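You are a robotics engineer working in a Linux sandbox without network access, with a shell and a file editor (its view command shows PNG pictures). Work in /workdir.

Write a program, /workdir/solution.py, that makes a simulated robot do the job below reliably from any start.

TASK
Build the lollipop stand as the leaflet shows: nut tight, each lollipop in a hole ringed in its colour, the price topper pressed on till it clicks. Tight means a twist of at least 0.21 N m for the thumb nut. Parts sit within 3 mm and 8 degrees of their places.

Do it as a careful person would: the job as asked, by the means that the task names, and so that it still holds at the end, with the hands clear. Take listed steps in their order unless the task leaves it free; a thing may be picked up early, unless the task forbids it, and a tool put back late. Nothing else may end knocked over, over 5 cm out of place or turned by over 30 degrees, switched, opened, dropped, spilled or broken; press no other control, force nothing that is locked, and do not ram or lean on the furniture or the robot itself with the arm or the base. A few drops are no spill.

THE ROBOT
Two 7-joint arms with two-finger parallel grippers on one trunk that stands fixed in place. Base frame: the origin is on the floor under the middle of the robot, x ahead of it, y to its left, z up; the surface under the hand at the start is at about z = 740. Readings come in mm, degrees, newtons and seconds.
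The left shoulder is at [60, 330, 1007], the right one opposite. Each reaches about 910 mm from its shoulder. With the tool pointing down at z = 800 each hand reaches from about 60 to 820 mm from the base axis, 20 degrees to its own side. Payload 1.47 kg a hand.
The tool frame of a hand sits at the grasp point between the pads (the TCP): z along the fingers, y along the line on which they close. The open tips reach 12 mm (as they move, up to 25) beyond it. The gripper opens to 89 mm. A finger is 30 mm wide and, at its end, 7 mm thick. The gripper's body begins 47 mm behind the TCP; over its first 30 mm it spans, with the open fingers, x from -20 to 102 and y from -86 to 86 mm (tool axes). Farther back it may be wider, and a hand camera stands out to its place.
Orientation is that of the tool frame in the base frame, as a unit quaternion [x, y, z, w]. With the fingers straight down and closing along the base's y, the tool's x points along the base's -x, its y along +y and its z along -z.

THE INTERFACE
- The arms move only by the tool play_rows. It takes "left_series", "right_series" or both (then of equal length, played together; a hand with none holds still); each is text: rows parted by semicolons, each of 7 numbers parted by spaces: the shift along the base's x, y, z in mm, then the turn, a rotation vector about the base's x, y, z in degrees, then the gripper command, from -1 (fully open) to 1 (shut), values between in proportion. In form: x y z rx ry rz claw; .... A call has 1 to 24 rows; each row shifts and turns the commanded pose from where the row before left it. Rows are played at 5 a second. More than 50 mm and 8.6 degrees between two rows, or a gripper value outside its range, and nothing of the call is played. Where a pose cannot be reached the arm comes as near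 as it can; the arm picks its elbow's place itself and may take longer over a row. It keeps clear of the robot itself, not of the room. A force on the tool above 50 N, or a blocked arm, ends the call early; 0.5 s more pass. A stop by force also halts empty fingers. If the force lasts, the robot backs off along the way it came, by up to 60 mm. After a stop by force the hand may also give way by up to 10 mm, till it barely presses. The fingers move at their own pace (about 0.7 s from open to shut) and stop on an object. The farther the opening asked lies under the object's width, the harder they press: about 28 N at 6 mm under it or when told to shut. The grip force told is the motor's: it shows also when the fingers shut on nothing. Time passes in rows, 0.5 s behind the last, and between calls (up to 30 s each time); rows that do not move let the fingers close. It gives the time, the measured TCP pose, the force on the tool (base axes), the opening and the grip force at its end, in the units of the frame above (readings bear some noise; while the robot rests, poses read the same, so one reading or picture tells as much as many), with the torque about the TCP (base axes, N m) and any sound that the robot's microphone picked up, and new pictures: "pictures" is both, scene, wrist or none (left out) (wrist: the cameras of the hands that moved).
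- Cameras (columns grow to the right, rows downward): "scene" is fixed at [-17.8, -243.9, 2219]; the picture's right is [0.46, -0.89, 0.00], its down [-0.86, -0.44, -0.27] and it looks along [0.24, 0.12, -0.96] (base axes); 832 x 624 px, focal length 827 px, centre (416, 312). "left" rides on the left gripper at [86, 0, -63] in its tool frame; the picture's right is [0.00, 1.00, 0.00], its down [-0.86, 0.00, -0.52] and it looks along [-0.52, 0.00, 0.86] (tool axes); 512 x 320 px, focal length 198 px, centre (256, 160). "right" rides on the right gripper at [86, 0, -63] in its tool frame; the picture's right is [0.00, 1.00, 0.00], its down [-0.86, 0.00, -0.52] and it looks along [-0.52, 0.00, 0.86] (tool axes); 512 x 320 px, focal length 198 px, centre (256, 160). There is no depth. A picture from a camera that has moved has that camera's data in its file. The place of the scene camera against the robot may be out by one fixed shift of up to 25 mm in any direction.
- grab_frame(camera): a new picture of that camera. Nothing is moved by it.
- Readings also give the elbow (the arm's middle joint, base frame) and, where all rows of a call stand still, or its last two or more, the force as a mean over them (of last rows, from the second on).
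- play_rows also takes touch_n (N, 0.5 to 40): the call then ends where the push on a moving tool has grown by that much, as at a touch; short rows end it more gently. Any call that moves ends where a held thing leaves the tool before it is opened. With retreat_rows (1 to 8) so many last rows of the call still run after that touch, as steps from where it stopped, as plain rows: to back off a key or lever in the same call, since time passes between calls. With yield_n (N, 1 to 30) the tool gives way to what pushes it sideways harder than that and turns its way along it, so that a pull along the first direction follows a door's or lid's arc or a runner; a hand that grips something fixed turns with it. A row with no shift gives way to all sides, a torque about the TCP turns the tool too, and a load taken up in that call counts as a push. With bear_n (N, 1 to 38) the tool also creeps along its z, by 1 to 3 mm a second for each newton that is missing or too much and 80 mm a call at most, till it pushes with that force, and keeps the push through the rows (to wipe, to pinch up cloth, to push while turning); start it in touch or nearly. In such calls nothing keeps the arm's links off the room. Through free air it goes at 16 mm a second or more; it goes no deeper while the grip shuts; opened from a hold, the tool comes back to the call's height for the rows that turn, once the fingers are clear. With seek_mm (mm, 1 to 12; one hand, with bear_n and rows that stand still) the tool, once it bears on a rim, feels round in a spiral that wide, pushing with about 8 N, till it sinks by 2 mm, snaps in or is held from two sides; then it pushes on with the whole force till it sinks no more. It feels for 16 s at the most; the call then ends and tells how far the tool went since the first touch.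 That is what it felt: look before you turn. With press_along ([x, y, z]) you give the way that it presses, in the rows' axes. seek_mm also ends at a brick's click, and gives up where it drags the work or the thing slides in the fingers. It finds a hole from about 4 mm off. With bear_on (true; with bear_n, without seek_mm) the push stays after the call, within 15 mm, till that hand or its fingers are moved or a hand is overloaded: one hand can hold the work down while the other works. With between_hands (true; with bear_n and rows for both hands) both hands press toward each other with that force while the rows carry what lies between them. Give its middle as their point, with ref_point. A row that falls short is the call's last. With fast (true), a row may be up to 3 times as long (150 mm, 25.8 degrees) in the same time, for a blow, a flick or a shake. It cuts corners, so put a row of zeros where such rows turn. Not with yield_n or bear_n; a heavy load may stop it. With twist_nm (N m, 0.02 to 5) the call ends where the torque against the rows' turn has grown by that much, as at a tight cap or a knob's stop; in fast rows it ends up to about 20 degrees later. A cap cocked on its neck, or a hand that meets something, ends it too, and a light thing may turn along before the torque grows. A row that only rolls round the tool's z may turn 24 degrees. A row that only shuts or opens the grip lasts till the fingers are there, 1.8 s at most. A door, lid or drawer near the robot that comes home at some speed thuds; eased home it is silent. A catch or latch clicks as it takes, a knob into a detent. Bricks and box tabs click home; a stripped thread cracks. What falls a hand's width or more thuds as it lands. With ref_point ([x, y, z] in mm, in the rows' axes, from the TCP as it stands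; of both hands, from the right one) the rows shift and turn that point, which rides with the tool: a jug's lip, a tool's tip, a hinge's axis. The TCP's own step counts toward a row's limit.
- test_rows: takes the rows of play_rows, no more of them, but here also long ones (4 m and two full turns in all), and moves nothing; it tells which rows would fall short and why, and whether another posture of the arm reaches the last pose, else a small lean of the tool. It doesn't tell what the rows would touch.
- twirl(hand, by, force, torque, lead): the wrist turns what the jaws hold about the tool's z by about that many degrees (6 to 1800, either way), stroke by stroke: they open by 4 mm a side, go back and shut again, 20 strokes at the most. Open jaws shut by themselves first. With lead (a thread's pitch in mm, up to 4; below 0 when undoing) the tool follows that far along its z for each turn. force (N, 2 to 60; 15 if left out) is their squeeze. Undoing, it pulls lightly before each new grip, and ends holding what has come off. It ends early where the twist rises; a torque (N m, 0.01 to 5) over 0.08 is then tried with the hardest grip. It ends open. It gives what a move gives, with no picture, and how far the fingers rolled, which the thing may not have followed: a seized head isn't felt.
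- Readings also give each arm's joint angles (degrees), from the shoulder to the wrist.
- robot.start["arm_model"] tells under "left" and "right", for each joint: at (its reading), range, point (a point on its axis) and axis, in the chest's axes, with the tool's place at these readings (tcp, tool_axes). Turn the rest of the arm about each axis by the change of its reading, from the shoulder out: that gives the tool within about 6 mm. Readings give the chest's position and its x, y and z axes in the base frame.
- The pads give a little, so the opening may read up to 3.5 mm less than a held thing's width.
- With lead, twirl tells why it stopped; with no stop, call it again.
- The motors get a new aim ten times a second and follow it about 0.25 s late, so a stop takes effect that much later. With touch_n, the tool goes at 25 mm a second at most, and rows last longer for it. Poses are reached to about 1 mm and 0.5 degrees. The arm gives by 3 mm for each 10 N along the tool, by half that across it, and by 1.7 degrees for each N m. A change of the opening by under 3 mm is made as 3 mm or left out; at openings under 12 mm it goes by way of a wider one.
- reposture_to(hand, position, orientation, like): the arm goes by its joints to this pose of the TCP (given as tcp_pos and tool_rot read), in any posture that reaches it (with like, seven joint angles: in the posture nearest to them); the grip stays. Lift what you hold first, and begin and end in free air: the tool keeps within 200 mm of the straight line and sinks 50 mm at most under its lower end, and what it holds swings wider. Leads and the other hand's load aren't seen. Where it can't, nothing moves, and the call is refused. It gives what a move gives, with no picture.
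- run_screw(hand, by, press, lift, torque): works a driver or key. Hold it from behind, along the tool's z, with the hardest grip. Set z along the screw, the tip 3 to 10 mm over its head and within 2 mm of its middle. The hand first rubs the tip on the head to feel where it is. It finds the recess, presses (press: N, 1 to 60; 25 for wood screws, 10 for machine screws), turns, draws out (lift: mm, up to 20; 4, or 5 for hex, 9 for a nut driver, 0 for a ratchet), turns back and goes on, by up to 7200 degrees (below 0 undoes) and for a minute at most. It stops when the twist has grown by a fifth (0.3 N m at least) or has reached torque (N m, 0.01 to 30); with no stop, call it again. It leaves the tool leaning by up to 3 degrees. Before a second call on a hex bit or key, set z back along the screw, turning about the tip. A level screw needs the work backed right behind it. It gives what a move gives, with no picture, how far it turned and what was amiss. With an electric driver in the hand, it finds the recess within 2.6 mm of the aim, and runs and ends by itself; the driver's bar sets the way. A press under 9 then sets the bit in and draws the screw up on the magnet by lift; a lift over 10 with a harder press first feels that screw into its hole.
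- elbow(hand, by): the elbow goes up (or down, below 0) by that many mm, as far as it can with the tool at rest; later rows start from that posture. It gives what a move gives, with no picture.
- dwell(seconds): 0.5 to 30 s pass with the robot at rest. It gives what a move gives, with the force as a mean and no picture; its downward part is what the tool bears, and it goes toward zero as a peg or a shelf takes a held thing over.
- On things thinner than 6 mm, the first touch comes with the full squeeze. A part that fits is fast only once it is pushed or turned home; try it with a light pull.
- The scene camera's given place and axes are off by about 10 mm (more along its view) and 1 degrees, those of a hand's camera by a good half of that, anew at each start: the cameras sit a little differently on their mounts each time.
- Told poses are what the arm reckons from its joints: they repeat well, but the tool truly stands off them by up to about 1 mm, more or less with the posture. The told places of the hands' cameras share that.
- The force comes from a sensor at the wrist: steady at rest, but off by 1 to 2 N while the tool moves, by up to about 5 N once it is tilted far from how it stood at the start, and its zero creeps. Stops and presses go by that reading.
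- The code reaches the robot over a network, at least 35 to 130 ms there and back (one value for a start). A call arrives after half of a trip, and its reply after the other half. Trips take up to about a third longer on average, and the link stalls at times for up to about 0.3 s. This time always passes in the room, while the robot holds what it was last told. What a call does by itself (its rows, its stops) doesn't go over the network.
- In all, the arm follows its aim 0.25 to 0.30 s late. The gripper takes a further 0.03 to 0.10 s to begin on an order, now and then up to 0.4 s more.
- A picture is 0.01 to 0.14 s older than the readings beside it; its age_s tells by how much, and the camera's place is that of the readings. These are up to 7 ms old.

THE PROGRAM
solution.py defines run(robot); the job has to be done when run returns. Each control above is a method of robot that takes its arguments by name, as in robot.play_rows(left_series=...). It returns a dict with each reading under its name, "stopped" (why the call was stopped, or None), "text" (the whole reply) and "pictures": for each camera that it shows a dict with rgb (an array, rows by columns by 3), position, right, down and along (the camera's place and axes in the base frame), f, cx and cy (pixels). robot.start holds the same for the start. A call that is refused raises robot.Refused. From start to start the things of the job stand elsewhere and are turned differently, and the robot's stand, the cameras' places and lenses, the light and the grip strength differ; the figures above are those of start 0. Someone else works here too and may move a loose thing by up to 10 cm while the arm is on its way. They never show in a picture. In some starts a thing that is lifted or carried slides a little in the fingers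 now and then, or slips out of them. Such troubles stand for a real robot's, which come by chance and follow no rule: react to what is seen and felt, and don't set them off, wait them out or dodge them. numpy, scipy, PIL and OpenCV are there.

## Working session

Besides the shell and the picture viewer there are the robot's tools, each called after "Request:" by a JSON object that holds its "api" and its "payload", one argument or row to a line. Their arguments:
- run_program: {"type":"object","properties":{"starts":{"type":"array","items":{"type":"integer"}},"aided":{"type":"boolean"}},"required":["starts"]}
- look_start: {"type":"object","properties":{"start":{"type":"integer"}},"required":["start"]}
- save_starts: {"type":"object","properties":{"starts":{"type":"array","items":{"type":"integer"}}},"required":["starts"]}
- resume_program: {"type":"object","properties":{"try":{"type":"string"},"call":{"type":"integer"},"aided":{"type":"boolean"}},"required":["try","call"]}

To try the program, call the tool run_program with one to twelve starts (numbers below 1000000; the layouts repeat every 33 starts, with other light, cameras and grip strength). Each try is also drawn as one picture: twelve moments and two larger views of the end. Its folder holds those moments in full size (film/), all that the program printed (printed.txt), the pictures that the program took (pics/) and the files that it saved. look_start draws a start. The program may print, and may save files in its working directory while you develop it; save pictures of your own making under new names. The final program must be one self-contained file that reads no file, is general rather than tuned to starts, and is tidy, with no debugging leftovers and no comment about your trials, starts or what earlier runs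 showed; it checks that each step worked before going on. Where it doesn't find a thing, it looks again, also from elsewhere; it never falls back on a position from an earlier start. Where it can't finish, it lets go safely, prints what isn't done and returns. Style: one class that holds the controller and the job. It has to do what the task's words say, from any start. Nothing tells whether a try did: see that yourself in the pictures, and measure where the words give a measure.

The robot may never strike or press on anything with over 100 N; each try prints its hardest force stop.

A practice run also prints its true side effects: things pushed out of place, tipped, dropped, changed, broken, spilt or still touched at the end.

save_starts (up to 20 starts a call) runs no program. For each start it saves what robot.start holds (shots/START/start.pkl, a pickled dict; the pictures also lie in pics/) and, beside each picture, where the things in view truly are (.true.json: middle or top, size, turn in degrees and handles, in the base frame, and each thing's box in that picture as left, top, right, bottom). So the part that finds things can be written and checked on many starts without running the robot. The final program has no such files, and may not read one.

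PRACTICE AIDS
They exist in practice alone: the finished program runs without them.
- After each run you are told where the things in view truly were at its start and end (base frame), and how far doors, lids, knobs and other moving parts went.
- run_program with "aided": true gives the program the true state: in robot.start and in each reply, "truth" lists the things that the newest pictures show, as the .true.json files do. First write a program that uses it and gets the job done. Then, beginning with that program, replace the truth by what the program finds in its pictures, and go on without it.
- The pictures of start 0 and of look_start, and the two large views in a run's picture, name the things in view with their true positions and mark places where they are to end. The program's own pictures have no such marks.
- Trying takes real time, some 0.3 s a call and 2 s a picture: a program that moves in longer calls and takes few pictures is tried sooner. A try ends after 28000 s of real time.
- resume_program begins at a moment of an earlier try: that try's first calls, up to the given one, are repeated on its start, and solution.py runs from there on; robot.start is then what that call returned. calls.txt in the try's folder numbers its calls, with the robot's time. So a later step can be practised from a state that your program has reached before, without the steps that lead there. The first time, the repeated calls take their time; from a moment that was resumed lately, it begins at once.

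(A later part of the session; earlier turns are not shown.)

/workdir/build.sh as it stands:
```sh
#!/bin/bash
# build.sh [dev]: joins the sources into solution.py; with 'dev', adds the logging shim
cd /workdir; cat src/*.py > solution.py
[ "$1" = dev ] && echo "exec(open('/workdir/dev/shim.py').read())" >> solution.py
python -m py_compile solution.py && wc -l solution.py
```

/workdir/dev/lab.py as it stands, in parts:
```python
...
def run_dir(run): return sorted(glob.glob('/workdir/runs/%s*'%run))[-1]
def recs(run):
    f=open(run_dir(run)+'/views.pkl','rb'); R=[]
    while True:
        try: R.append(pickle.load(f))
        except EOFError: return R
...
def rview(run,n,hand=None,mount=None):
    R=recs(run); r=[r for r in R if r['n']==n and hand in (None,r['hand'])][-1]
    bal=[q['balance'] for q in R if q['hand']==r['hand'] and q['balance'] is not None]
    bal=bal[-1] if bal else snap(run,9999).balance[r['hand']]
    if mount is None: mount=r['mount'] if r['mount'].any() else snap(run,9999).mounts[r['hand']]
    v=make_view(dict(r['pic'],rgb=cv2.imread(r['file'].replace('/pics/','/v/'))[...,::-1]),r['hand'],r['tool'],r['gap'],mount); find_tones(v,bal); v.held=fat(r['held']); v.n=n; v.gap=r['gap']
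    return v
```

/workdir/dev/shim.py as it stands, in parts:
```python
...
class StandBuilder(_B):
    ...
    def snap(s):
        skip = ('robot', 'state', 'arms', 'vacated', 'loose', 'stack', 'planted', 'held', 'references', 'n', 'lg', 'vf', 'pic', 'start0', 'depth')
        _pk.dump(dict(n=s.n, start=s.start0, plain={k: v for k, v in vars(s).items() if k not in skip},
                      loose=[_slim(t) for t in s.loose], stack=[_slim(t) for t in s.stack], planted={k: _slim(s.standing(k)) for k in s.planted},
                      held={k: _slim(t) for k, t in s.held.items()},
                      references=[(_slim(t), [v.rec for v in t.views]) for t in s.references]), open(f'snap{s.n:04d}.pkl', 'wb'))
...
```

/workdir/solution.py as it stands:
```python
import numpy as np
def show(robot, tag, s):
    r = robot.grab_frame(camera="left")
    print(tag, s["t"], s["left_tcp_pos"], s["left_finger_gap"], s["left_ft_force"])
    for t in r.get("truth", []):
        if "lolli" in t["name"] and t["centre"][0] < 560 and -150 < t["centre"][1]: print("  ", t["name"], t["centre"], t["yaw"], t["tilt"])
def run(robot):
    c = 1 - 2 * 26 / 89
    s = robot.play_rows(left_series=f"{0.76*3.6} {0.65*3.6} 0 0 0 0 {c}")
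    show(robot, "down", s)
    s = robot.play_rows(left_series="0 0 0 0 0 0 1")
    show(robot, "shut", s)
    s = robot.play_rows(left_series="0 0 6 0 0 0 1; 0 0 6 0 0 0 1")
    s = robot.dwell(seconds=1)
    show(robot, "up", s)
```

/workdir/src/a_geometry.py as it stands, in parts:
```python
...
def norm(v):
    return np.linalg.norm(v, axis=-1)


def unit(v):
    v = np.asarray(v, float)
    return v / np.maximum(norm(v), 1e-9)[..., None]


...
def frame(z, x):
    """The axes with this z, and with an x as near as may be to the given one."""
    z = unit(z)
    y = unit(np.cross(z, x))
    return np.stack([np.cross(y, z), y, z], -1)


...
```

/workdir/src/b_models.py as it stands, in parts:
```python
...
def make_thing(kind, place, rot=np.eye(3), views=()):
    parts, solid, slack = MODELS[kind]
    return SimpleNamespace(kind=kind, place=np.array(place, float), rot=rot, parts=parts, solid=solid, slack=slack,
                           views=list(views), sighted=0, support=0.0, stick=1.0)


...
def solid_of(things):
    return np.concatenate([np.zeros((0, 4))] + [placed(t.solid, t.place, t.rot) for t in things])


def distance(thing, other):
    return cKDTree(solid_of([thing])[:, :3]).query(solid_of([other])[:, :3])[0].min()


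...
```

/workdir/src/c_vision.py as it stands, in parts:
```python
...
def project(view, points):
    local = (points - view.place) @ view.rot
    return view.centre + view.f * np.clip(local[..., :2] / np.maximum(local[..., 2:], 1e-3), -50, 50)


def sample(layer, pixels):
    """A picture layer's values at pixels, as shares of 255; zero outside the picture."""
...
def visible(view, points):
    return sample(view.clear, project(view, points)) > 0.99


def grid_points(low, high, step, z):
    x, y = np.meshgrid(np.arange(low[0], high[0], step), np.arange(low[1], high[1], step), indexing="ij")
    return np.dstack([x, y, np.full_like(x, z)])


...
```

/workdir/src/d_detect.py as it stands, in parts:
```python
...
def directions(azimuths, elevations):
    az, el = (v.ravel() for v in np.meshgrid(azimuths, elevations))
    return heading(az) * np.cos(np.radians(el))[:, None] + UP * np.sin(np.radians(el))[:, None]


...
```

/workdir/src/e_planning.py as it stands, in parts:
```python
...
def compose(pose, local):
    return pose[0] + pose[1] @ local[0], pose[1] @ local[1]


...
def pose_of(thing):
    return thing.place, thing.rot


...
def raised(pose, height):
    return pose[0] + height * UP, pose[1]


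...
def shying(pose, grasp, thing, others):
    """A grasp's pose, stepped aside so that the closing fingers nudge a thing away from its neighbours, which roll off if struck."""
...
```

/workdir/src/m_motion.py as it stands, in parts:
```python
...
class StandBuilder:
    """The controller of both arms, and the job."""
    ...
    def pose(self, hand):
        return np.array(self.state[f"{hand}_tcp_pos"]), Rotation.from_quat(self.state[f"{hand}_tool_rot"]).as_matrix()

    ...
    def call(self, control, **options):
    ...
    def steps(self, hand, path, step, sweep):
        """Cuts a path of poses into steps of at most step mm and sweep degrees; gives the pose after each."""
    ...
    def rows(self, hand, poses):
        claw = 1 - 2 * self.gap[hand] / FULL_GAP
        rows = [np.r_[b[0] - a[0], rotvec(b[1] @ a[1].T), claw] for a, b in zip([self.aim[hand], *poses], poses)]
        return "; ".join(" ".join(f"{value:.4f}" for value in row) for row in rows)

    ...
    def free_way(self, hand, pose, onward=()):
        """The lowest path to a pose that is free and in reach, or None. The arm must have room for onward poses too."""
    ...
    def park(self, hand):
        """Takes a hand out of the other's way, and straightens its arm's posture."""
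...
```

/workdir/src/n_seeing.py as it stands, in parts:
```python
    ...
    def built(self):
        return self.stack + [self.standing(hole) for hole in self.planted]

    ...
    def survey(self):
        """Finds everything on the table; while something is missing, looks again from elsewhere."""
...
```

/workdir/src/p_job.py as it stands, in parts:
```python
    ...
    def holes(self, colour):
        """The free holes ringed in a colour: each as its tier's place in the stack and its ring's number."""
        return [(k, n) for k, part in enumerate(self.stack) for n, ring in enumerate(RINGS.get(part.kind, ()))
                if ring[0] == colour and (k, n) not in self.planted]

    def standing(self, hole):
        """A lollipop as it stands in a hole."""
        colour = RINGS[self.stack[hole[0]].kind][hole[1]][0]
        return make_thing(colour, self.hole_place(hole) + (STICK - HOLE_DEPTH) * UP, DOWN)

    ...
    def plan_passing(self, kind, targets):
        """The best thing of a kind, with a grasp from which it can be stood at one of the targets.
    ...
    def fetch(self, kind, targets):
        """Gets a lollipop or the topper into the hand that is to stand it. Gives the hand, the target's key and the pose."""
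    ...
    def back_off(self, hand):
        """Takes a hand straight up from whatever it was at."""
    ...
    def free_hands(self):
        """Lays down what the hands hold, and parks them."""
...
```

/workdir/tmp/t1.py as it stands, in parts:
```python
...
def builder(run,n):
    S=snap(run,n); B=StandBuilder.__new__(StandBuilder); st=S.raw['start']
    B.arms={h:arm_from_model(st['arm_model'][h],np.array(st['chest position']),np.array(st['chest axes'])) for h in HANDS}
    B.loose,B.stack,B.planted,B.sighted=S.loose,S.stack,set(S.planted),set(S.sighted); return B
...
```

```bash
cd /workdir; sed -n 1,100p src/c_vision.py; cat > tmp/t11.py <<'E'
import sys,re,os
exec(open('/workdir/tmp/t1.py').read())
runs={}
for f in sorted(glob.glob('/workdir/runs/0*/log.txt')):
    t=open(f).read()
    if t.startswith('# survey @0') and t.count('# plant')>=12: runs[int(f.split('start')[1].split('/')[0])%33]=f.split('/')[3]
tot=0
for k,run in sorted(runs.items()):
    for what,kind,n in re.findall(r'\n# (plant|crown) ?([a-z]*).*@(\d+)',open(run_dir(run)+'/log.txt').read()):
        try: B=builder(run,int(n))
        except Exception as e: continue
        B.sighted=set(HANDS)
        try:
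            if what=='plant': g,t=B.plan_passing(kind,{h:B.standing(h).place for h in B.holes(kind)})
            else: g,t=B.plan_passing('topper',{'stud':B.stack[0].place+STUD*UP})
        except Exception as e: continue
        if g is None: continue
        tot+=1; others=[x for x in B.loose if x is not t]+B.built(); t0=time.time()
        p=shying(g.pose,g,t,others); dt=time.time()-t0
        def gaps(d):
            body=solid_of([t]); return [(x.kind,round((norm(body[:,None,:3]+d-solid_of([x])[:,:3])-body[:,3:]-solid_of([x])[:,3]).min(),1)) for x in others if distance(x,t)<35]
        G=[x for x in gaps(0) if x[1]<5]
        if G or norm(p[0]-g.pose[0])>0.1: print(run,n,kind,'open',g.opening,'drift %.1f'%((g.pose[0]-t.place)@g.pose[1][:,1]),'step %.1f'%norm(p[0]-g.pose[0]),gaps(0),'->',gaps(p[0]-g.pose[0]),'%.2f'%dt,flush=True)
print(tot)
E
timeout 570 python tmp/t11.py 2>&1 | sed 's/np.float64//g' | cut -c1-210
```

```text
# ---------------------------------------------------------------- pictures

def ramp(value, low, high):
    return np.clip((value - low) / (high - low), 0, 1)


def log_colours(rgb):
    """Redness, yellowness and brightness of each pixel, on log scales."""
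    red, green, blue = np.log(cv2.GaussianBlur(rgb.astype(np.float32), (0, 0), 0.6) + 6).transpose(2, 0, 1)
    return np.dstack([red - green, green - blue, (red + green + blue) / 3])


def make_view(picture, hand, tool, gap, mount):
    """A hand camera's picture, with the pose of the tool when it was taken and the fingers masked out."""
    told = Rotation.from_matrix(np.array([picture["right"], picture["down"], picture["along"]]).T).as_matrix()
    view = SimpleNamespace(hand=hand, tool=tool, told=(np.array(picture["position"]), told), f=picture["f"],
                           centre=vec(picture["cx"], picture["cy"]) - 0.5, rgb=np.array(picture["rgb"], np.uint8),
                           clear=np.full(picture["rgb"].shape[:2], 255, np.uint8))
    mount_view(view, mount)
    margin = 0.7 if mount.any() else 3.0
    for low, high in gripper_boxes(gap)[:FINGER_BOXES]:
        paint_out(view.clear, view, tool[0] + box_corners(low - margin, high + margin) @ tool[1].T)
    return view


def paint_out(layer, view, points, border=1):
    """Sets a picture layer to zero over the hull of some points."""
    points = points[(points - view.place) @ view.rot[:, 2] > 15]
    if len(points) > 2:
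        hull = cv2.convexHull(np.round(project(view, points)).astype(np.int32))
        cv2.fillConvexPoly(layer, hull, 0)
        cv2.polylines(layer, [hull], True, 0, border)


def behind(view, things):
    """The view without what these things hide."""
    clear = view.clear.copy()
    for thing in things:
        for _, points, _ in outline(view, thing):
            paint_out(clear, view, points, 5)
    return altered(view, clear=clear)


def in_frame(view, place, rot):
    """The view with its camera's pose given in another frame."""
    return altered(view, place=(view.place - place) @ rot, rot=rot.T @ view.rot)


def mount_view(view, mount):
    """Corrects a view's camera pose by a mounting error: a shift and a turn in the camera's axes."""
    place, rot = view.told
    view.place, view.rot = place + rot @ mount[:3], rot @ turn(mount[3:])


def table_colour(views):
    """The table's redness and yellowness as one camera sees it."""
    points = grid_points(vec(380, -550), vec(680, 650), 8, TABLE)
    colours = [255 * sample(log_colours(v.rgb), project(v, points))[visible(v, points)] for v in views]
    return np.median(np.concatenate(colours), 0)[:2]


def find_tones(view, balance):
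    """Gives a view a map, from 0 to 1, of each tone that things can have."""
    colours = log_colours(view.rgb)
    a, b = colours[..., 0] - np.float32(balance[0]), colours[..., 1] - np.float32(balance[1])
    plain = 1 - ramp(np.hypot(a, b), 0.045, 0.1)
    lit = colours[..., 2][(plain > 0.9) & (colours[..., 2] > 4.3)]
    light = colours[..., 2] - np.float32(np.median(lit) if len(lit) > 3000 else 4.9)
    grey = 1 - ramp(np.abs(a), 0.15, 0.3)
    red, yellow = ramp(a - np.maximum(b, 0), 0.15, 0.45), ramp(b - a, 0.17, 0.5) * ramp(a, -0.12, -0.02)
    dark = ramp(-light, 0.55, 0.95)
    shade = np.clip(cv2.medianBlur(np.uint8(40 * colours[..., 2]), 17) / 40 - colours[..., 2], 0, 0.4)
    wood, table = ramp(a, 0.04, 0.11) * ramp(b, 0.04, 0.13) * (1 - red) * (1 - yellow), plain * (1 - dark)
    tones = {
        "red": red, "yellow": yellow, "green": ramp(-a, 0.05, 0.35) * ramp(b, -0.05, 0.1),
        "wood": wood, "table": table, "ground": np.maximum(wood, table),
        "pale": np.maximum(ramp(-b, 0.02, 0.08), ramp(light, 0.3, 0.45)) * grey * (1 - dark),
        "black": dark * grey * (1 - ramp(b, 0.1, 0.3)), "dark": dark,
        "stick": 1 - ramp(b + np.maximum(a, 0) - shade, 0.0, 0.35),
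        "white": ramp(np.clip(light, -0.5, 0.5) - 3 * np.clip(b, -0.2, 0.3) - 2 * np.clip(np.abs(a), 0.1, 0.3), -1, 1),
    }
    view.tones = {tone: np.uint8(255 * level + 0.5) for tone, level in tones.items()}


def project(view, points):
    local = (points - view.place) @ view.rot
    return view.centre + view.f * np.clip(local[..., :2] / np.maximum(local[..., 2:], 1e-3), -50, 50)


def sample(layer, pixels):
    """A picture layer's values at pixels, as shares of 255; zero outside the picture."""
    shape = pixels.shape[:-1]
    count = int(np.prod(shape))
    padded = np.zeros((count // 1024 + 1, 1024, 2), np.float32)
    padded.reshape(-1, 2)[:count] = pixels.reshape(-1, 2)
    values = cv2.remap(layer, padded, None, cv2.INTER_LINEAR)
    return values.reshape(-1, *layer.shape[2:])[:count].reshape(*shape, *layer.shape[2:]) / np.float32(255)

024_start33 339 green open 26 drift 0.0 step 3.7 [('block', (20.5)), ('yellow', (-1.0))] -> [('block', (21.2)), ('yellow', (-0.3))] 0.03
024_start33 564 yellow open 16 drift -0.0 step 2.0 [('block', (4.9))] -> [('block', (6.8))] 0.02
018_start34 309 green open 16 drift 0.0 step 2.0 [('block', (0.1))] -> [('block', (0.4))] 0.02
032_start68 506 yellow open 26 drift 0.0 step 3.7 [('block', (1.1))] -> [('block', (4.6))] 0.02
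032_start69 279 red open 26 drift 0.0 step 3.7 [('block', (2.6))] -> [('block', (3.7))] 0.02
024_start37 276 red open 16 drift 0.0 step 2.0 [('block', (5.5)), ('yellow', (14.2))] -> [('block', (6.7)), ('yellow', (16.2))] 0.02
032_start72 241 red open 26 drift 2.5 step 3.7 [('peg block', (2.0)), ('topper', (8.7))] -> [('peg block', (5.4)), ('topper', (12.0))] 0.01
028_start40 387 green open 26 drift -0.0 step 3.7 [('block', (4.7)), ('peg block', (16.0))] -> [('block', (7.7)), ('peg block', (13.6))] 0.03
028_start40 872  open 44 drift -0.0 step 0.0 [('block', (2.7))] -> [('block', (2.7))] 0.07
024_start41 185 red open 26 drift -0.0 step 0.0 [('green', (3.3))] -> [('green', (3.3))] 0.01
024_start41 595 yellow open 16 drift 0.0 step 0.0 [('block', (3.3))] -> [('block', (3.3))] 0.02
032_start75 214 red open 26 drift 0.0 step 3.7 [('red', (0.2))] -> [('red', (0.9))] 0.01
032_start75 399 green open 16 drift 0.0 step 2.0 [('topper', (6.0))] -> [('topper', (7.9))] 0.01
024_start43 569 yellow open 16 drift -0.0 step 2.0 [('block', (2.2))] -> [('block', (3.4))] 0.02
032_start77 170 red open 26 drift -0.0 step 0.0 [('red', (2.6)), ('yellow', (9.7))] -> [('red', (2.6)), ('yellow', (9.7))] 0.01
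032_start77 370 green open 26 drift -0.0 step 3.7 [('green', (2.7))] -> [('green', (5.8))] 0.01
023_start45 217 red open 26 drift -0.0 step 0.0 [('block', (18.8)), ('yellow', (-1.5))] -> [('block', (18.8)), ('yellow', (-1.5))] 0.01
023_start46 687 yellow open 16 drift -0.0 step 2.0 [('block', (-0.7))] -> [('block', (1.1))] 0.02
023_start46 721  open 44 drift -1.0 step 0.0 [('peg block', (2.2))] -> [('peg block', (2.2))] 0.02
032_start80 457 green open 26 drift -1.5 step 3.7 [('topper', (1.6)), ('yellow', (18.1))] -> [('topper', (4.9)), ('yellow', (16.0))] 0.02
032_start80 644  open 44 drift 0.0 step 3.2 [('peg block', (-1.2))] -> [('peg block', (-0.8))] 0.02
025_start49 329 green open 16 drift 0.0 step 0.0 [('block', (0.3))] -> [('block', (0.3))] 0.02
025_start49 362 green open 16 drift 0.0 step 0.0 [('block', (0.3))] -> [('block', (0.3))] 0.02
025_start49 531 yellow open 16 drift -0.0 step 2.0 [('block', (3.0))] -> [('block', (3.7))] 0.02
025_start50 347 green open 26 drift -0.0 step 3.7 [('peg block', (8.3)), ('yellow', (-0.4))] -> [('peg block', (9.6)), ('yellow', (0.9))] 0.01
032_start84 404 green open 16 drift -1.2 step 0.0 [('yellow', (1.3))] -> [('yellow', (1.3))] 0.01
032_start84 582 yellow open 16 drift 0.0 step 2.0 [('block', (3.9))] -> [('block', (5.9))] 0.02
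025_start54 537 yellow open 26 drift 0.0 step 3.7 [('yellow', (1.5))] -> [('yellow', (4.7))] 0.01
028_start57 187 red open 26 drift 0.0 step 3.7 [('red', (4.4))] -> [('red', (7.2))] 0.01
028_start57 414 green open 16 drift -0.0 step 0.0 [('block', (3.1)), ('yellow', (12.4))] -> [('block', (3.1)), ('yellow', (12.4))] 0.02
032_start91 318 red open 16 drift 0.0 step 0.0 [('green', (-0.1))] -> [('green', (-0.1))] 0.01
032_start92 227 red open 26 drift -1.5 step 3.7 [('leaflet', (6.7))] -> [('leaflet', (10.3))] 0.01
032_start92 422 green open 16 drift 0.0 step 0.0 [('block', (4.3))] -> [('block', (4.3))] 0.02
032_start92 578 yellow open 26 drift -0.0 step 0.0 [('peg block', (3.2))] -> [('peg block', (3.2))] 0.01
032_start93 342 green open 26 drift 0.0 step 0.0 [('topper', (2.5))] -> [('topper', (2.5))] 0.01
028_start62 171 red open 26 drift -0.0 step 3.7 [('yellow', (-0.1))] -> [('yellow', (3.6))] 0.01
028_start62 253 red open 16 drift 1.2 step 2.0 [('block', (16.5)), ('green', (5.8)), ('yellow', (10.9))] -> [('block', (17.6)), ('green', (7.5)), ('yellow', (9.9))] 0.01
028_start62 287 red open 16 drift 1.8 step 0.0 [('block', (0.6)), ('green', (13.3))] -> [('block', (0.6)), ('green', (13.3))] 0.01
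028_start63 244 red open 16 drift -2.0 step 2.0 [('block', (6.1)), ('yellow', (5.5))] -> [('block', (7.7)), ('yellow', (7.4))] 0.01
028_start63 280 red open 16 drift 0.0 step 2.0 [('leaflet', (5.1))] -> [('leaflet', (6.4))] 0.01
032_start97 409 green open 26 drift 0.0 step 3.7 [('block', (-1.3)), ('yellow', (1.2))] -> [('block', (1.2)), ('yellow', (4.1))] 0.01
028_start65 211 red open 26 drift 0.0 step 0.0 [('block', (3.5))] -> [('block', (3.5))] 0.02
028_start65 280 green open 26 drift -0.0 step 0.0 [('block', (17.2)), ('yellow', (0.9))] -> [('block', (17.2)), ('yellow', (0.9))] 0.01
028_start65 313 green open 26 drift 0.0 step 0.0 [('block', (21.5)), ('yellow', (4.3))] -> [('block', (21.5)), ('yellow', (4.3))] 0.01
028_start65 384 green open 16 drift 1.2 step 2.0 [('yellow', (-0.1))] -> [('yellow', (0.9))] 0.01
```

```bash
cd /workdir; pgrep -af "tmp/t1" ; grep -n "shying" src/*.py; ./build.sh; python tmp/lint.py; ls dev; cat > tmp/t12.py <<'E'
import sys,re,os
exec(open('/workdir/tmp/t1.py').read())
runs={}
for f in sorted(glob.glob('/workdir/runs/0*/log.txt')):
    t=open(f).read()
    if t.startswith('# survey @0') and t.count('# plant')>=12: runs[int(f.split('start')[1].split('/')[0])%33]=f.split('/')[3]
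ims=[]
for k,run in sorted(runs.items()):
    try:
        R=recs(run)[:12]; V=[rview(run,r['n'],r['hand']) for r in R]
    except Exception as e: print(run,e); continue
    P=grid_points(vec(100,-900),vec(1200,1000),5,TABLE)
    num=sum(sample(v.tones['table'],project(v,P))*visible(v,P) for v in V); den=sum(visible(v,P)*1.0 for v in V)
    M=num/np.maximum(den,1); M[den==0]=np.nan
    xs=P[...,0]; ax=0 if np.ptp(xs[:,0])>0 else 1
    if ax: M=M.T; P=P.transpose(1,0,2)
    X=P[:,0,0]; Y=P[0,:,1]
    row=np.nanmedian(M[:,(Y>-400)&(Y<500)],1); col=np.nanmedian(M[(X>400)&(X<650)],0)
    S=snap(run,40); leaf=[t for t in S.loose if t.kind=='leaflet']; ls=solid_of(leaf)
    ok=X[row>0.6]; oy=Y[col>0.6]
    print(k,run,'x',ok.min(),ok.max(),'y',oy.min(),oy.max(),'foot',S.stack[0].place[:2].round(),'leaflet',ls[:,:3].min(0).round(),ls[:,:3].max(0).round(),flush=True)
E
timeout 550 python tmp/t12.py 2>&1 | grep -v -i "warn\|nanmedian" | cut -c1-200
```

```text
src/e_planning.py:101:def shying(pose, grasp, thing, others):
src/o_handling.py:48:            pose = shying(pose, grasp, seen, [t for t in self.loose if t is not thing] + self.built())
2203 solution.py
unused method __init__
unused global run
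undefined set()
undefined self set()
max len 137 8
red 6; yellow 8; green 2; wood 11; table 2; ground 3; pale 7; black 4; dark 4; stick 2; white 2; __pycache__
base.py
exp.py
kin.py
lab.py
old_motion.py
plan.py
resume.txt
shim.py
vis.py
0 024_start33 x 275.0 1160.0 y -665.0 765.0 foot [469. -51.] leaflet [ 664. -166.  740.] [ 879.  264. 1044.]
1 018_start34 x 225.0 1110.0 y -665.0 765.0 foot [470.  50.] leaflet [ 685. -133.  740.] [ 851.  298. 1044.]
2 032_start68 x 275.0 1120.0 y -665.0 765.0 foot [578.  56.] leaflet [ 736. -196.  740.] [ 891.  234. 1044.]
3 032_start69 x 325.0 1160.0 y -715.0 715.0 foot [597. -23.] leaflet [ 775. -170.  740.] [ 969.  261. 1044.]
4 024_start37 x 325.0 1150.0 y -715.0 715.0 foot [508. -61.] leaflet [ 762. -162.  740.] [ 869.  260. 1044.]
5 022_start38 x 225.0 1115.0 y -615.0 815.0 foot [530. 128.] leaflet [675. -44. 740.] [ 830.  385. 1044.]
6 032_start72 x 275.0 1160.0 y -765.0 780.0 foot [610. -72.] leaflet [ 754. -321.  740.] [ 878.  104. 1044.]
7 028_start40 x 225.0 1110.0 y -665.0 765.0 foot [494.   8.] leaflet [ 670. -197.  740.] [ 772.  224. 1044.]
8 024_start41 x 225.0 1085.0 y -515.0 915.0 foot [421. 141.] leaflet [689.  36. 740.] [ 790.  456. 1044.]
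9 032_start75 x 225.0 1115.0 y -515.0 915.0 foot [541. 204.] leaflet [697.  69. 740.] [ 817.  493. 1044.]
10 024_start43 x 225.0 1105.0 y -565.0 865.0 foot [470. 149.] leaflet [ 702. -137.  740.] [ 812.  285. 1044.]
11 032_start77 x 225.0 1035.0 y -515.0 915.0 foot [434. 200.] leaflet [690. -54. 740.] [ 800.  368. 1044.]
12 023_start45 x 275.0 1160.0 y -665.0 765.0 foot [570.  62.] leaflet [ 731. -120.  740.] [ 844.  303. 1044.]
13 023_start46 x 275.0 1155.0 y -765.0 665.0 foot [593. -78.] leaflet [ 721. -282.  740.] [ 838.  141. 1044.]
14 032_start80 x 225.0 1115.0 y -565.0 865.0 foot [489.  81.] leaflet [692. -70. 740.] [ 808.  354. 1044.]
15 023_start48 x 325.0 1145.0 y -665.0 765.0 foot [498. -27.] leaflet [ 776. -157.  740.] [ 922.  272. 1044.]
16 025_start49 x 225.0 1110.0 y -715.0 715.0 foot [522.  18.] leaflet [ 691. -181.  740.] [ 833.  246. 1044.]
17 025_start50 x 325.0 1135.0 y -615.0 815.0 foot [431. 121.] leaflet [ 786. -176.  740.] [ 948.  254. 1044.]
18 032_start84 x 275.0 1085.0 y -515.0 915.0 foot [547. 235.] leaflet [740. -79. 740.] [ 842.  341. 1044.]
21 025_start54 x 275.0 1160.0 y -565.0 865.0 foot [418. 107.] leaflet [ 733. -167.  740.] [ 867.  260. 1044.]
22 028_start55 x 225.0 1110.0 y -665.0 765.0 foot [505.  84.] leaflet [ 673. -202.  740.] [ 814.  226. 1044.]
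24 028_start57 x 275.0 1115.0 y -665.0 765.0 foot [553.  66.] leaflet [ 725. -133.  740.] [ 878.  297. 1044.]
25 032_start91 x 275.0 1160.0 y -565.0 865.0 foot [508.  79.] leaflet [746.  36. 740.] [ 849.  457. 1044.]
26 032_start92 x 225.0 1115.0 y -715.0 715.0 foot [395.   3.] leaflet [ 687. -194.  740.] [ 853.  236. 1044.]
27 032_start93 x 275.0 1160.0 y -615.0 815.0 foot [568. 110.] leaflet [ 746. -101.  740.] [ 886.  326. 1044.]
28 028_start61 x 225.0 1095.0 y -515.0 915.0 foot [419. 129.] leaflet [705. -29. 740.] [ 835.  397. 1044.]
29 028_start62 x 325.0 1165.0 y -665.0 765.0 foot [522. 118.] leaflet [ 804. -226.  740.] [ 918.  197. 1044.]
30 028_start63 x 275.0 1150.0 y -665.0 765.0 foot [456.  45.] leaflet [ 728. -152.  740.] [ 835.  269. 1044.]
31 032_start97 x 225.0 1100.0 y -515.0 915.0 foot [530. 203.] leaflet [700. -60. 740.] [ 837.  367. 1044.]
32 028_start65 x 325.0 1145.0 y -515.0 915.0 foot [599. 192.] leaflet [813.  -9. 740.] [ 924.  414. 1044.]
```

```bash
cd /workdir; grep -n -A8 "^def shown" src/*.py; grep -n "^RESTING\|^HEAD\|^WHOLE_TABLE\|^TABLE" src/*.py; grep -m2 "^# plant" runs/032_start75/log.txt runs/032_start77/log.txt runs/032_start97/log.txt; cat > dev/patch.py <<'E'
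def _work(s):
    rng = np.random.default_rng(int(s.state['t']))
    def truth(colour):
        out = []
        for t in s.robot.grab_frame(camera='scene')['truth']:
            if t['name'] == colour + ' lollipop':
                way = directions(t['yaw'] + 90, 90 - t['tilt'])[0] * vec(1, 1, 0); way[2] = -abs(np.cos(np.radians(t['tilt'])))
                out.append(make_thing(colour, vec(*t['centre']) - 35 * way, frame(unit(way), UP)))
        return out
    for k in range(44):
        colour = COLOURS[k // 2 % 2]
        try:
            hand, hole, pose = s.fetch(colour, lambda: {hole: s.standing(hole).place for hole in s.holes(colour)})
            target = raised(pose, HOLE_DEPTH + 30) if k % 2 == 0 else (s.aim[hand][0], pose[1])
            path = s.free_way(hand, target)
            poses = s.steps(hand, path, 48, 8.4)[:24]
            row = min(int(rng.integers(5, 13)), len(poses) - 2)
            a = s.rows(hand, poses).split('; '); s.gap[hand] = 45; b = s.rows(hand, poses).split('; ')
            head = compose(poses[row], pose_of(s.held[hand]))[0]
            s.held[hand] = None
            s.call('play_rows', pictures='none', **{hand + '_series': '; '.join(a[:row] + b[row:])})
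            s.aim[hand] = s.pose(hand)
            s.back_off(hand); s.park(hand); s.call('dwell', seconds=4)
            new = [t for t in truth(colour) if all(norm(t.place - o.place) > 12 for o in s.loose if o.kind == colour)]
            print('DROP', 'high' if k % 2 == 0 else 'low', len(poses), row, head.round(), [((t.place - head)[:2].round().tolist(), round(t.place[2])) for t in new], flush=True)
            if len(new) == 1 and abs(new[0].place[2] - 752) < 4: s.loose += new
            else: s.survey()
        except (Setback, TypeError) as e:
            print('setback', e); s.free_hands(); s.survey()
StandBuilder.work = _work
E
./build.sh dev; echo "032_start75 214" > dev/resume.txt; ls runs/032_start75/snap02*; sed -n 212,216p runs/032_start75/calls.txt; grep -B3 -m1 "^# plant" runs/032_start75/log.txt | cut -c1-150
```

```text
src/c_vision.py:111:def shown(views, tone, points):
src/c_vision.py-112-    """How much of a tone the views show at points, as a mean over the views that have them in sight."""
src/c_vision.py-113-    total, count = np.zeros(points.shape[:-1], np.float32), 0.0
src/c_vision.py-114-    for view in views:
src/c_vision.py-115-        pixels = project(view, points)
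src/c_vision.py-116-        clear = sample(view.clear, pixels)
src/c_vision.py-117-        total, count = total + clear * sample(view.tones[tone], pixels), count + clear
src/c_vision.py-118-    return np.float32(total / np.maximum(count, 0.7))
src/c_vision.py-119-
src/b_models.py:92:TABLE = 740.0
src/b_models.py:98:HEAD, STICK, HOLE_DEPTH = 12.5, 82.5, 12.5
src/b_models.py:99:RESTING = -np.degrees(np.arcsin((HEAD - 2) / (STICK - 2)))
src/d_detect.py:5:WHOLE_TABLE = (vec(140, -740), vec(1040, 860))
runs/032_start75/log.txt:# plant red @147
runs/032_start75/log.txt:# plant red @180
runs/032_start77/log.txt:# plant red @138
runs/032_start77/log.txt:# plant red @170
runs/032_start97/log.txt:# plant red @185
runs/032_start97/log.txt:# plant red @219
2204 solution.py
runs/032_start75/snap0214.pkl
runs/032_start75/snap0248.pkl
runs/032_start75/snap0296.pkl
212 520.5 s play_rows
213 521.7 s play_rows
214 523.1 s play_rows
215 524.6 s test_rows
216 527.8 s play_rows
   147  416.4  r3  [pic] l [540.1,204.0,961.1] g44.0 F[0.0,-0.1,0.1] J[9,5,6,112,-2,63,23] e1294 
## check_stand left @147
   => check_stand small tier[540.9 204.4 842. ] yaw68.1 s0.00 cpu0.0
# plant red @147
```

```bash
cd /workdir; echo "032_start75 147" > dev/resume.txt; ls runs/032_start75/snap0147.pkl; sed -n 146,148p runs/032_start75/calls.txt; grep -n -A5 "^def directions\|^def frame" src/a_geometry.py
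```

```text
runs/032_start75/snap0147.pkl
146 415.2 s twirl
147 416.4 s play_rows
148 419.0 s test_rows
66:def frame(z, x):
67-    """The axes with this z, and with an x as near as may be to the given one."""
68-    z = unit(z)
69-    y = unit(np.cross(z, x))
70-    return np.stack([np.cross(y, z), y, z], -1)
71-
```

```bash
cd /workdir; grep -n -A6 "def directions" src/*.py; grep -n -A4 "def heading" src/*.py
```

```text
src/d_detect.py:89:def directions(azimuths, elevations):
src/d_detect.py-90-    az, el = (v.ravel() for v in np.meshgrid(azimuths, elevations))
src/d_detect.py-91-    return heading(az) * np.cos(np.radians(el))[:, None] + UP * np.sin(np.radians(el))[:, None]
src/d_detect.py-92-
src/d_detect.py-93-
src/d_detect.py-94-def fit_lollipop(thing, props):
src/d_detect.py-95-    """Fits a lying lollipop's head, which rests on the table unless it is on a prop, and then finds its stick.
src/a_geometry.py:38:def heading(angle):
src/a_geometry.py-39-    """The level unit vector(s) at this azimuth."""
src/a_geometry.py-40-    a = np.radians(angle)
src/a_geometry.py-41-    return np.stack([np.cos(a), np.sin(a), np.zeros_like(a)], -1)
src/a_geometry.py-42-
```

Request:
{"api": "resume_program", "payload": {
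  "try": "032_start75",
  "call": 147,
  "aided": true
}}

```text
start 75: the program ran to its end; ended at 1809 s after 696 calls; force stops 0; side effects: none; picture: runs/045_start75/film.png
truly, at the start (base frame, mm): stand foot middle [541.0, 204.0, 828.0], turned 156.0 degrees; large tier middle [500.0, 444.0, 761.0], turned -78.0 degrees; small tier middle [312.0, 571.0, 759.0], turned 178.0 degrees; spacer middle [678.0, 530.0, 751.0], turned -110.0 degrees; spacer middle [301.0, 699.0, 751.0], turned -158.0 degrees; collar middle [408.0, 294.0, 744.0], turned -67.0 degrees; red lollipop middle [350.0, 150.0, 748.0], turned 174.0 degrees; red lollipop middle [275.0, -73.0, 748.0], turned -127.0 degrees; red lollipop middle [324.0, -83.0, 748.0], turned 157.0 degrees; red lollipop middle [333.0, -3.0, 748.0], turned 61.0 degrees; green lollipop middle [550.0, -274.0, 748.0], turned 113.0 degrees; green lollipop middle [576.0, -314.0, 748.0], turned -97.0 degrees; green lollipop middle [646.0, -96.0, 748.0], turned -121.0 degrees; green lollipop middle [697.0, -71.0, 748.0], turned -131.0 degrees; yellow lollipop middle [297.0, 186.0, 748.0], turned 4.0 degrees; yellow lollipop middle [284.0, -278.0, 748.0], turned -172.0 degrees
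truly, at the end (base frame, mm): stand foot middle [540.0, 204.0, 828.0], turned 156.0 degrees; large tier middle [540.0, 204.0, 799.0], turned -112.0 degrees; small tier middle [540.0, 204.0, 861.0], turned 158.0 degrees; collar middle [540.0, 204.0, 884.0], turned -67.0 degrees; red lollipop middle [583.0, -24.0, 748.0], turned -48.0 degrees; red lollipop middle [771.0, 21.0, 748.0], turned 96.0 degrees; green lollipop middle [712.0, 74.0, 748.0], turned -167.0 degrees; green lollipop middle [620.0, 157.0, 748.0], turned 179.0 degrees; green lollipop middle [458.0, -87.0, 756.0], turned -18.0 degrees; green lollipop middle [689.0, 400.0, 748.0], turned -175.0 degrees; yellow lollipop middle [297.0, 186.0, 748.0], turned 4.0 degrees; yellow lollipop middle [284.0, -278.0, 748.0], turned -172.0 degrees; yellow lollipop middle [657.0, -229.0, 748.0], turned 125.0 degrees; yellow lollipop middle [395.0, 96.0, 748.0], turned -9.0 degrees; thumb nut middle [540.0, 204.0, 896.0], turned -8.0 degrees; price topper middle [684.0, -161.0, 748.0], turned -126.0 degrees
DROP high 16 10 [567. 136. 975.] [([-95.0, -212.0], 752)]
DROP low 16 5 [461.  53. 908.] [([306.0, 8.0], 752)]
DROP high 16 10 [573. 159. 975.] [([113.0, 276.0], 752)]
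DROP low 11 8 [461. -38. 858.] [([166.0, -81.0], 752)]
DROP high 16 7 [538. 113. 976.] [([277.0, -157.0], 752)]
DROP low 16 7 [463.  54. 906.] [([197.0, -112.0], 752)]
DROP high 15 7 [545. 150. 976.] [([184.0, -102.0], 752)]
DROP low 11 9 [462. -39. 859.] [([166.0, -80.0], 752), ([58.0, -48.0], 752)]
DROP high 16 11 [577. 119. 894.] [([-102.0, -194.0], 752), ([238.0, -163.0], 752), ([-4.0, -41.0], 809), ([228.0, -94.0], 752)]
DROP low 16 6 [464. -43. 866.] [([11.0, -32.0], 752), ([220.0, -32.0], 752), ([110.0, 121.0], 809), ([342.0, 68.0], 752)]
DROP high 16 12 [601. 210. 975.] [([128.0, -162.0], 752), ([19.0, -18.0], 752), ([-81.0, -297.0], 752)]
DROP low 11 9 [462. -36. 857.] [([267.0, 84.0], 752), ([159.0, 228.0], 752), ([257.0, 33.0], 752)]
DROP high 16 9 [558. 127. 976.] [([11.0, -103.0], 752), ([55.0, -219.0], 752), ([16.0, -49.0], 809), ([248.0, -103.0], 752)]
[712 pick] setback the red has slipped out of the right hand
DROP high 15 8 [560. 168. 976.] [([144.0, -60.0], 752), ([60.0, 24.0], 752), ([119.0, -9.0], 752)]
[818 hand_over] setback the left hand met something on its way
[824 lay_down] Stopping: the green has slipped out of the right hand.
Not done: stand 4 red lollipop(s); stand 4 green lollipop(s); stand 4 yellow lollipop(s); press the topper on.
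calls 829 t 1809.1 cpu 189 stack 7 planted 0 tight True
```

```bash
cd /workdir; mv dev/patch.py tmp/patch_drop.py; ./build.sh; cat src/d_detect.py
```

```text
2203 solution.py


# ---------------------------------------------------------- finding things

WHOLE_TABLE = (vec(140, -740), vec(1040, 860))

# How each kind is searched for: its tone, the heights and outline at which that shows, and the turns to try.
SEARCH = {
    "foot": ("red", [9], polygon(66), [0]),
    "large tier": ("wood", [14], polygon(91), [0]),
    "block": ("wood", [20], oblong(310, 95), range(0, 180, 4)),
    "leaflet": ("pale", [2], oblong(50, 416) + 25 * EX, range(-60, 61, 3)),
    "small tier": ("wood", [14], polygon(55), [0]),
    "peg block": ("wood", [9], oblong(58, 58), range(0, 90, 10)),
    "topper": ("yellow", [5, 16, 28, SIGN], polygon(26), [0]),
    "spacer": ("red", [16], polygon(14), [0]),
    "nut": ("black", [10], polygon(13), [0]),
    "collar": ("pale", [9], polygon(15), [0]),
    **{colour: (colour, [HEAD, 24, 35], polygon(11), [0]) for colour in COLOURS},
}
COUNTS = {**dict.fromkeys(SEARCH, 1), "spacer": 2, **dict.fromkeys(COLOURS, 4)}


def blanked(views, things):
    """The views, with the tones of these things wiped out."""
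    copies = []
    for view in views:
        tones = {tone: layer.copy() for tone, layer in view.tones.items()}
        for thing in things:
            printed = thing.kind in ("leaflet", "topper")
            for part, points, _ in outline(view, thing):
                for tone in (*COLOURS, "wood", "black", "pale") if printed else (part.tone,):
                    paint_out(tones[tone], view, points, 3)
            if thing.kind in COLOURS:
                paint_out(tones[thing.kind], view, thing.place + drum(7, 10, 24)[:, :3] @ thing.rot.T, 3)
        copies.append(altered(view, tones=tones))
    return copies


def candidates(views, kind, region, count, level=TABLE):
    """The likeliest places and turns of a kind: where its tone fills its outline and the table shows round it."""
    tone, heights, corners, yaws = SEARCH[kind]
    size = norm(corners).max()
    step = 2.5 if size < 45 else 5.0
    half = int((size + 22) / step)
    best, turns, levels = -1.0, 0.0, 0.0
    for height in heights:
        grid = grid_points(*region, step, level + height)
        own, ground = shown(views, tone, grid), shown(views, "table" if tone == "wood" else "ground", grid)
        for yaw in yaws:
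            inside = np.zeros((2 * half + 1, 2 * half + 1), np.uint8)
            pixels = (corners @ turn(yaw * UP).T)[:, 1::-1] / step + half
            cv2.fillConvexPoly(inside, np.round(16 * pixels).astype(np.int32), 1, shift=4)
            away = cv2.distanceTransform(1 - inside, cv2.DIST_L2, 3) * step
            band = np.float32((away > 6) & (away < 18))
            if kind == "leaflet":
                band *= (np.stack(np.indices(band.shape), -1) - half) @ heading(yaw)[:2] * step < 50
            score = (cv2.filter2D(own, -1, inside / np.float32(inside.sum()))
                     * (0.25 + cv2.filter2D(0.75 * ground - 0.25 * own, -1, band / band.sum())))
            better = score > best
            best, turns, levels = np.maximum(score, best), np.where(better, yaw, turns), np.where(better, height, levels)
    found = []
    while len(found) < count and best.max() > 0.15:
        cell = np.unravel_index(best.argmax(), best.shape)
        found.append((vec(*grid[cell][:2], level + levels[cell]), float(turns[cell])))
        best[norm(grid - grid[cell]) < 1.8 * norm(corners).min()] = 0
    return found


def stick_merit(views, colour, head, ways):
    """How well a white stick, and the wrapper's twist at its root, show along each of some directions from a head."""
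    total, count = 0.0, 1e-6
    for view in views:
        if not visible(view, head[None])[0]:
            continue
        points = head + ways[:, None] * np.r_[np.arange(28, 81, 4.0), 89, 93][:, None]
        sight = points - view.place
        aside = unit(np.cross(ways[:, None], sight)) * np.maximum(4.5, 2.6 * norm(sight) / view.f)[..., None]
        middle, left, right = (2 * sample(view.tones["white"], project(view, points + k * aside)) for k in (0, 1, -1))
        seen = visible(view, points)
        ridge = np.clip(middle - 0.6 * np.maximum(left, right) - 0.4 * np.minimum(left, right), -0.1, 0.5) * seen
        ridge = np.minimum(ridge, np.maximum(middle - np.maximum(left, right), 0) * 3)
        twist = sample(view.tones[colour], project(view, head + ways[:, None] * vec(17, 21)[:, None])).mean(1)
        total = total + ridge[:, :-2].sum(1) - np.maximum(ridge[:, -2:], 0).sum(1) + 1.5 * twist
        count += 14
    return total / count + np.zeros(len(ways))


def directions(azimuths, elevations):
    az, el = (v.ravel() for v in np.meshgrid(azimuths, elevations))
    return heading(az) * np.cos(np.radians(el))[:, None] + UP * np.sin(np.radians(el))[:, None]


def fit_lollipop(thing, props):
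    """Fits a lying lollipop's head, which rests on the table unless it is on a prop, and then finds its stick.

    The stick dips under the table's top only beyond its edge."""
    fit([thing])
    if thing.place[2] < TABLE + HEAD + 4 or norm(props[:, :3] - thing.place).min(initial=np.inf) > HEAD + 4:
        sight = unit(np.mean([unit(thing.place - v.place) for v in thing.views], 0))
        place = thing.place + sight * (TABLE + HEAD - thing.place[2]) / min(sight[2], -0.5)
        thing = altered(fit([altered(thing, place=place, slack=ROUND)], (4, 2, 1.5)), slack=thing.slack)
    ways = directions(np.arange(0, 360, 2.0), RESTING + np.arange(-24, 49, 6))
    for _ in range(2):
        slope, tips = np.degrees(np.arcsin(ways[:, 2])), thing.place + STICK * ways
        beside = tips[:, None] * vec(1, 1, 0) + TABLE * UP + 10 * heading(np.arange(0, 360, 60.0))
        sunk = ramp(TABLE + 1.5 - tips[:, 2], 0, 2) * ramp(shown(thing.views, "ground", beside).mean(1), 0.3, 0.6)
        merit = stick_merit(thing.views, thing.kind, thing.place, ways)
        merit *= (1 - 0.15 * ramp(np.abs(slope - RESTING), 0, 5)) * (1 - 0.5 * sunk)
        best = merit.argmax()
        thing.rot, thing.stick = frame(ways[best], UP), merit[best]
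        ways = directions(azimuth(ways[best]) + np.arange(-3, 3.1, 0.5), slope[best] + np.arange(-6, 6.1, 1.5))
    return thing


def fit_topper(views, near):
    """Tries the topper, lying and standing, round a place where its sign may be, and fits the likeliest."""
    rim = placed(beads(23 * heading(np.arange(0, 360, 45.0))), SIGN * UP, FACING_Y)
    socket = beads(np.r_[8 * heading(np.arange(0, 360, 90.0)) + 7 * UP, [3 * UP, 11 * UP]])
    marks = np.r_[rim, rod(18 * UP, 38 * UP, 0)[::2], socket][:, :3] - SIGN * UP
    lying = np.array([frame(way, np.cross(UP, way)) @ turn(roll * UP)
                      for way in directions(np.arange(0, 360, 8.0), [-20, -7, 7, 20, 35]) for roll in range(0, 180, 30)])
    standing = turn(np.arange(0, 180, 10.0)[:, None] * UP)
    options = [(vec(x, y, z), lying) for x, y, z in product((-7, 0, 7), (-7, 0, 7), (5, 17, 28))]
    options += [(vec(x, y, SIGN), standing) for x, y in product(range(-24, 25, 6), repeat=2)]
    tries = []
    for shift, rots in options:
        sign = vec(near[0], near[1], TABLE) + shift
        points = sign + marks @ rots.transpose(0, 2, 1)
        merit = shown(views, "yellow", points).mean(1) - (points[..., 2].min(1) < TABLE - 6)
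        tries.append((merit.max(), sign, rots[merit.argmax()]))
    tries.sort(key=lambda entry: -entry[0])
    fits = [fit([make_thing("topper", sign - SIGN * rot[:, 2], rot, views)], (10, 7, 5, 3, 2)) for _, sign, rot in tries[:4]]
    return max(fits, key=lambda t: t.support)


def fit_sleeve(views, kind, place):
    """Fits a small round part standing; if it fits badly, also lying on its rim."""
    radius, height = SLEEVES[kind]
    fits = [fit([make_thing(kind, place, views=views)], (10, 5, 3, 2))]
    for way in heading(np.arange(0, 360, 30.0)) if fits[0].support < 0.65 else ():
        lying = make_thing(kind, fits[0].place + radius * UP - height / 2 * way, frame(way, UP), views)
        fits.append(fit([altered(lying, slack=FLAT)], (8, 5, 3, 2)))
    return max(fits, key=lambda t: t.support - 0.1 * tipped(t))


def examine(views, kind, place, yaw, rough=False, level=TABLE, props=()):
    """Fits a kind at a candidate place."""
    views = [v for v in views if visible(v, place + np.r_[0 * UP[None], SEARCH[kind][2]]).any()]
    if kind == "topper":
        return fit_topper(views, place)
    if kind in COLOURS:
        return fit_lollipop(make_thing(kind, place, views=views), solid_of([t for t in props if t.kind not in COLOURS]))
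    place = vec(place[0], place[1], level)
    if kind in SLEEVES:
        return fit_sleeve(views, kind, place)
    if kind in RINGS:
        yaws = np.arange(0, 90, 2.0)
        yaw = yaws[sum(shown(views, colour, place + at @ turn(yaws[:, None] * UP).transpose(0, 2, 1))
                       for colour, at in RINGS[kind]).argmax()]
    return fit([make_thing(kind, place, turn(yaw * UP), views)], (14, 8, 5) if rough else (10, 5, 3, 2))


def credibility(thing):
    """Above 1 where a fit is good enough to be believed; a lollipop whose stick does not show stays near that."""
    return min(thing.support / (0.25 if thing.kind == "leaflet" else 0.4), 1.01 + 2 * max(thing.stick, 0))


def vague(thing):
    return thing.stick < 0.2


def detect(views, kinds, region, known=(), rough=False):
    """Things of these kinds that the views show in a region of the table, other than the known ones."""
    found = []
    fresh = blanked(views, known)
    for kind in kinds:
        wanted = COUNTS[kind] - sum(t.kind == kind for t in known)
        kept = []
        for place, yaw in candidates(fresh, kind, region, 1 if rough else wanted + 5) if wanted > 0 else ():
            thing = examine(views, kind, place, yaw, rough, props=[*known, *found])
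            if rough or credibility(thing) > 1 and len(thing.views) > 1 and all(apart(thing, t) for t in [*known, *found, *kept]):
                kept.append(thing)
            if sum(credibility(t) > 1.5 for t in kept) >= wanted:
                break
        kept = sorted(kept, key=credibility, reverse=True)[:max(wanted, 0)]
        found += kept
        fresh = blanked(fresh, kept)
    return found


def apart(thing, other):
    """Whether two fits can be two things."""
    a, b = (t.place + 7 * (t.kind == "topper") * t.rot[:, 2] for t in (thing, other))
    return other.kind == "leaflet" or norm(a - b) > 16


def refit(thing, views):
    """A loose thing as new views show it, if it still lies about where it did; else None."""
    level = np.minimum(thing.slack, vec(30, 30, 1, 3, 3, 30))
    seen = altered(thing, views=views, slack=level)
    if thing.kind in COLOURS:
        fit([seen], (5, 3, 2, 1.5))
        way = thing.rot[:, 2]
        ways = directions(azimuth(way) + np.arange(-24, 24.1, 0.5), [np.degrees(np.arcsin(way[2]))])
        merit = stick_merit(views, thing.kind, seen.place, ways)
        seen.rot, seen.stick = frame(ways[merit.argmax()], UP), merit.max()
    else:
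        fit([seen], (6, 4, 2, 1.5))
    believed = credibility(seen) > (1.4 if thing.kind in SLEEVES else 1) and seen.stick > 0.12
    return altered(seen, slack=thing.slack) if believed else None


def shows(lollipop, views):
    """Whether views show a standing lollipop's head about where it belongs; None if that place is out of their sight."""
    head = fit([altered(lollipop, views=views, slack=vec(30, 30, 1, 0.02, 0.02, 0.02))], (12, 8, 4, 2))
    return None if head.sighted < 8 else bool(head.support > 0.25 and norm(head.place - lollipop.place) < 16)


def post_yaw(views, place):
    """The turn of the square post, from where its upright edges show."""
    yaws, offsets = np.arange(0, 90, 0.25), np.arange(-1.5, 1.55, 0.1)
    normals = heading(yaws[:, None] + np.arange(0, 360, 90))
    corners = 5 * (normals + np.roll(normals, 1, 1))
    lateral, merit = np.arange(-12, 12, 0.1), 0.0
    for view in views:
        eye = (view.place - place) * vec(1, 1, 0)
        side = np.cross(UP, unit(eye))
        points = place + lateral[:, None, None] * side + np.linspace(40, 112, 48)[:, None] * UP
        shades = np.log(sample(view.rgb, project(view, points)) + 0.04).reshape(len(lateral), 6, 8, 3).mean(2)
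        edges = np.sqrt(norm(shades[6:] - shades[:-6]) + 0.01).mean(1)
        at = corners @ side * norm(eye) / (norm(eye) - corners @ unit(eye))
        inward = np.minimum(at.max(1, keepdims=True) - at, at - at.min(1, keepdims=True))
        facing = normals @ eye > 5
        weight = (inward == 0) + 0.7 * (facing & np.roll(facing, 1, 1)) * ramp(inward, 0.5, 2)
        strength = np.interp(at + offsets[:, None, None], lateral[3:-3], edges) - np.median(edges)
        merit = merit + (strength * weight).sum(2).max(0)
    return yaws[merit.argmax()]


def held_stick(view, head, expected):
    """The direction of a held lollipop's stick, from a view in the tool frame, and how clearly its tip shows."""
    best, tone = expected, view.tones["stick"]
    for span, step in ((24, 0.6), (1.2, 0.1)):
        pitch, roll = (v.ravel() for v in np.meshgrid(*[np.arange(-span, span + step / 2, step)] * 2))
        ways = turn(np.c_[roll / 2, pitch, 0 * roll]) @ best
        shaft = head + ways[:, None] * (STICK - vec(2, 4, 6, 9, 12, 16))[:, None]
        side = unit(np.cross(ways, shaft[:, 0] - view.place))
        onward = unit(np.cross(shaft[:, 0] - view.place, side))
        end = head + STICK * ways + 2 * np.cross(ways, side) * np.sign(np.sum(np.cross(ways, side) * onward, 1))[:, None]
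        flanks = sample(tone, project(view, shaft[..., None, :] + side[:, None, None] * vec(-3.2, -1, 1, 3.2)[:, None]))
        brink = sample(tone, project(view, end[:, None] + onward[:, None] * vec(-2, -1, 1, 2)[:, None]))
        ridge = np.minimum(flanks[..., 1] - flanks[..., 0], flanks[..., 2] - flanks[..., 3]).mean(1)
        drop = brink @ vec(1, 1, -1, -1) / 2
        merit = np.sqrt(np.maximum(ridge, 0) * np.maximum(drop, 0)) * np.exp(-(norm(ways - expected) / 0.3) ** 2)
        best = ways[merit.argmax()]
    return best, merit.max()
```

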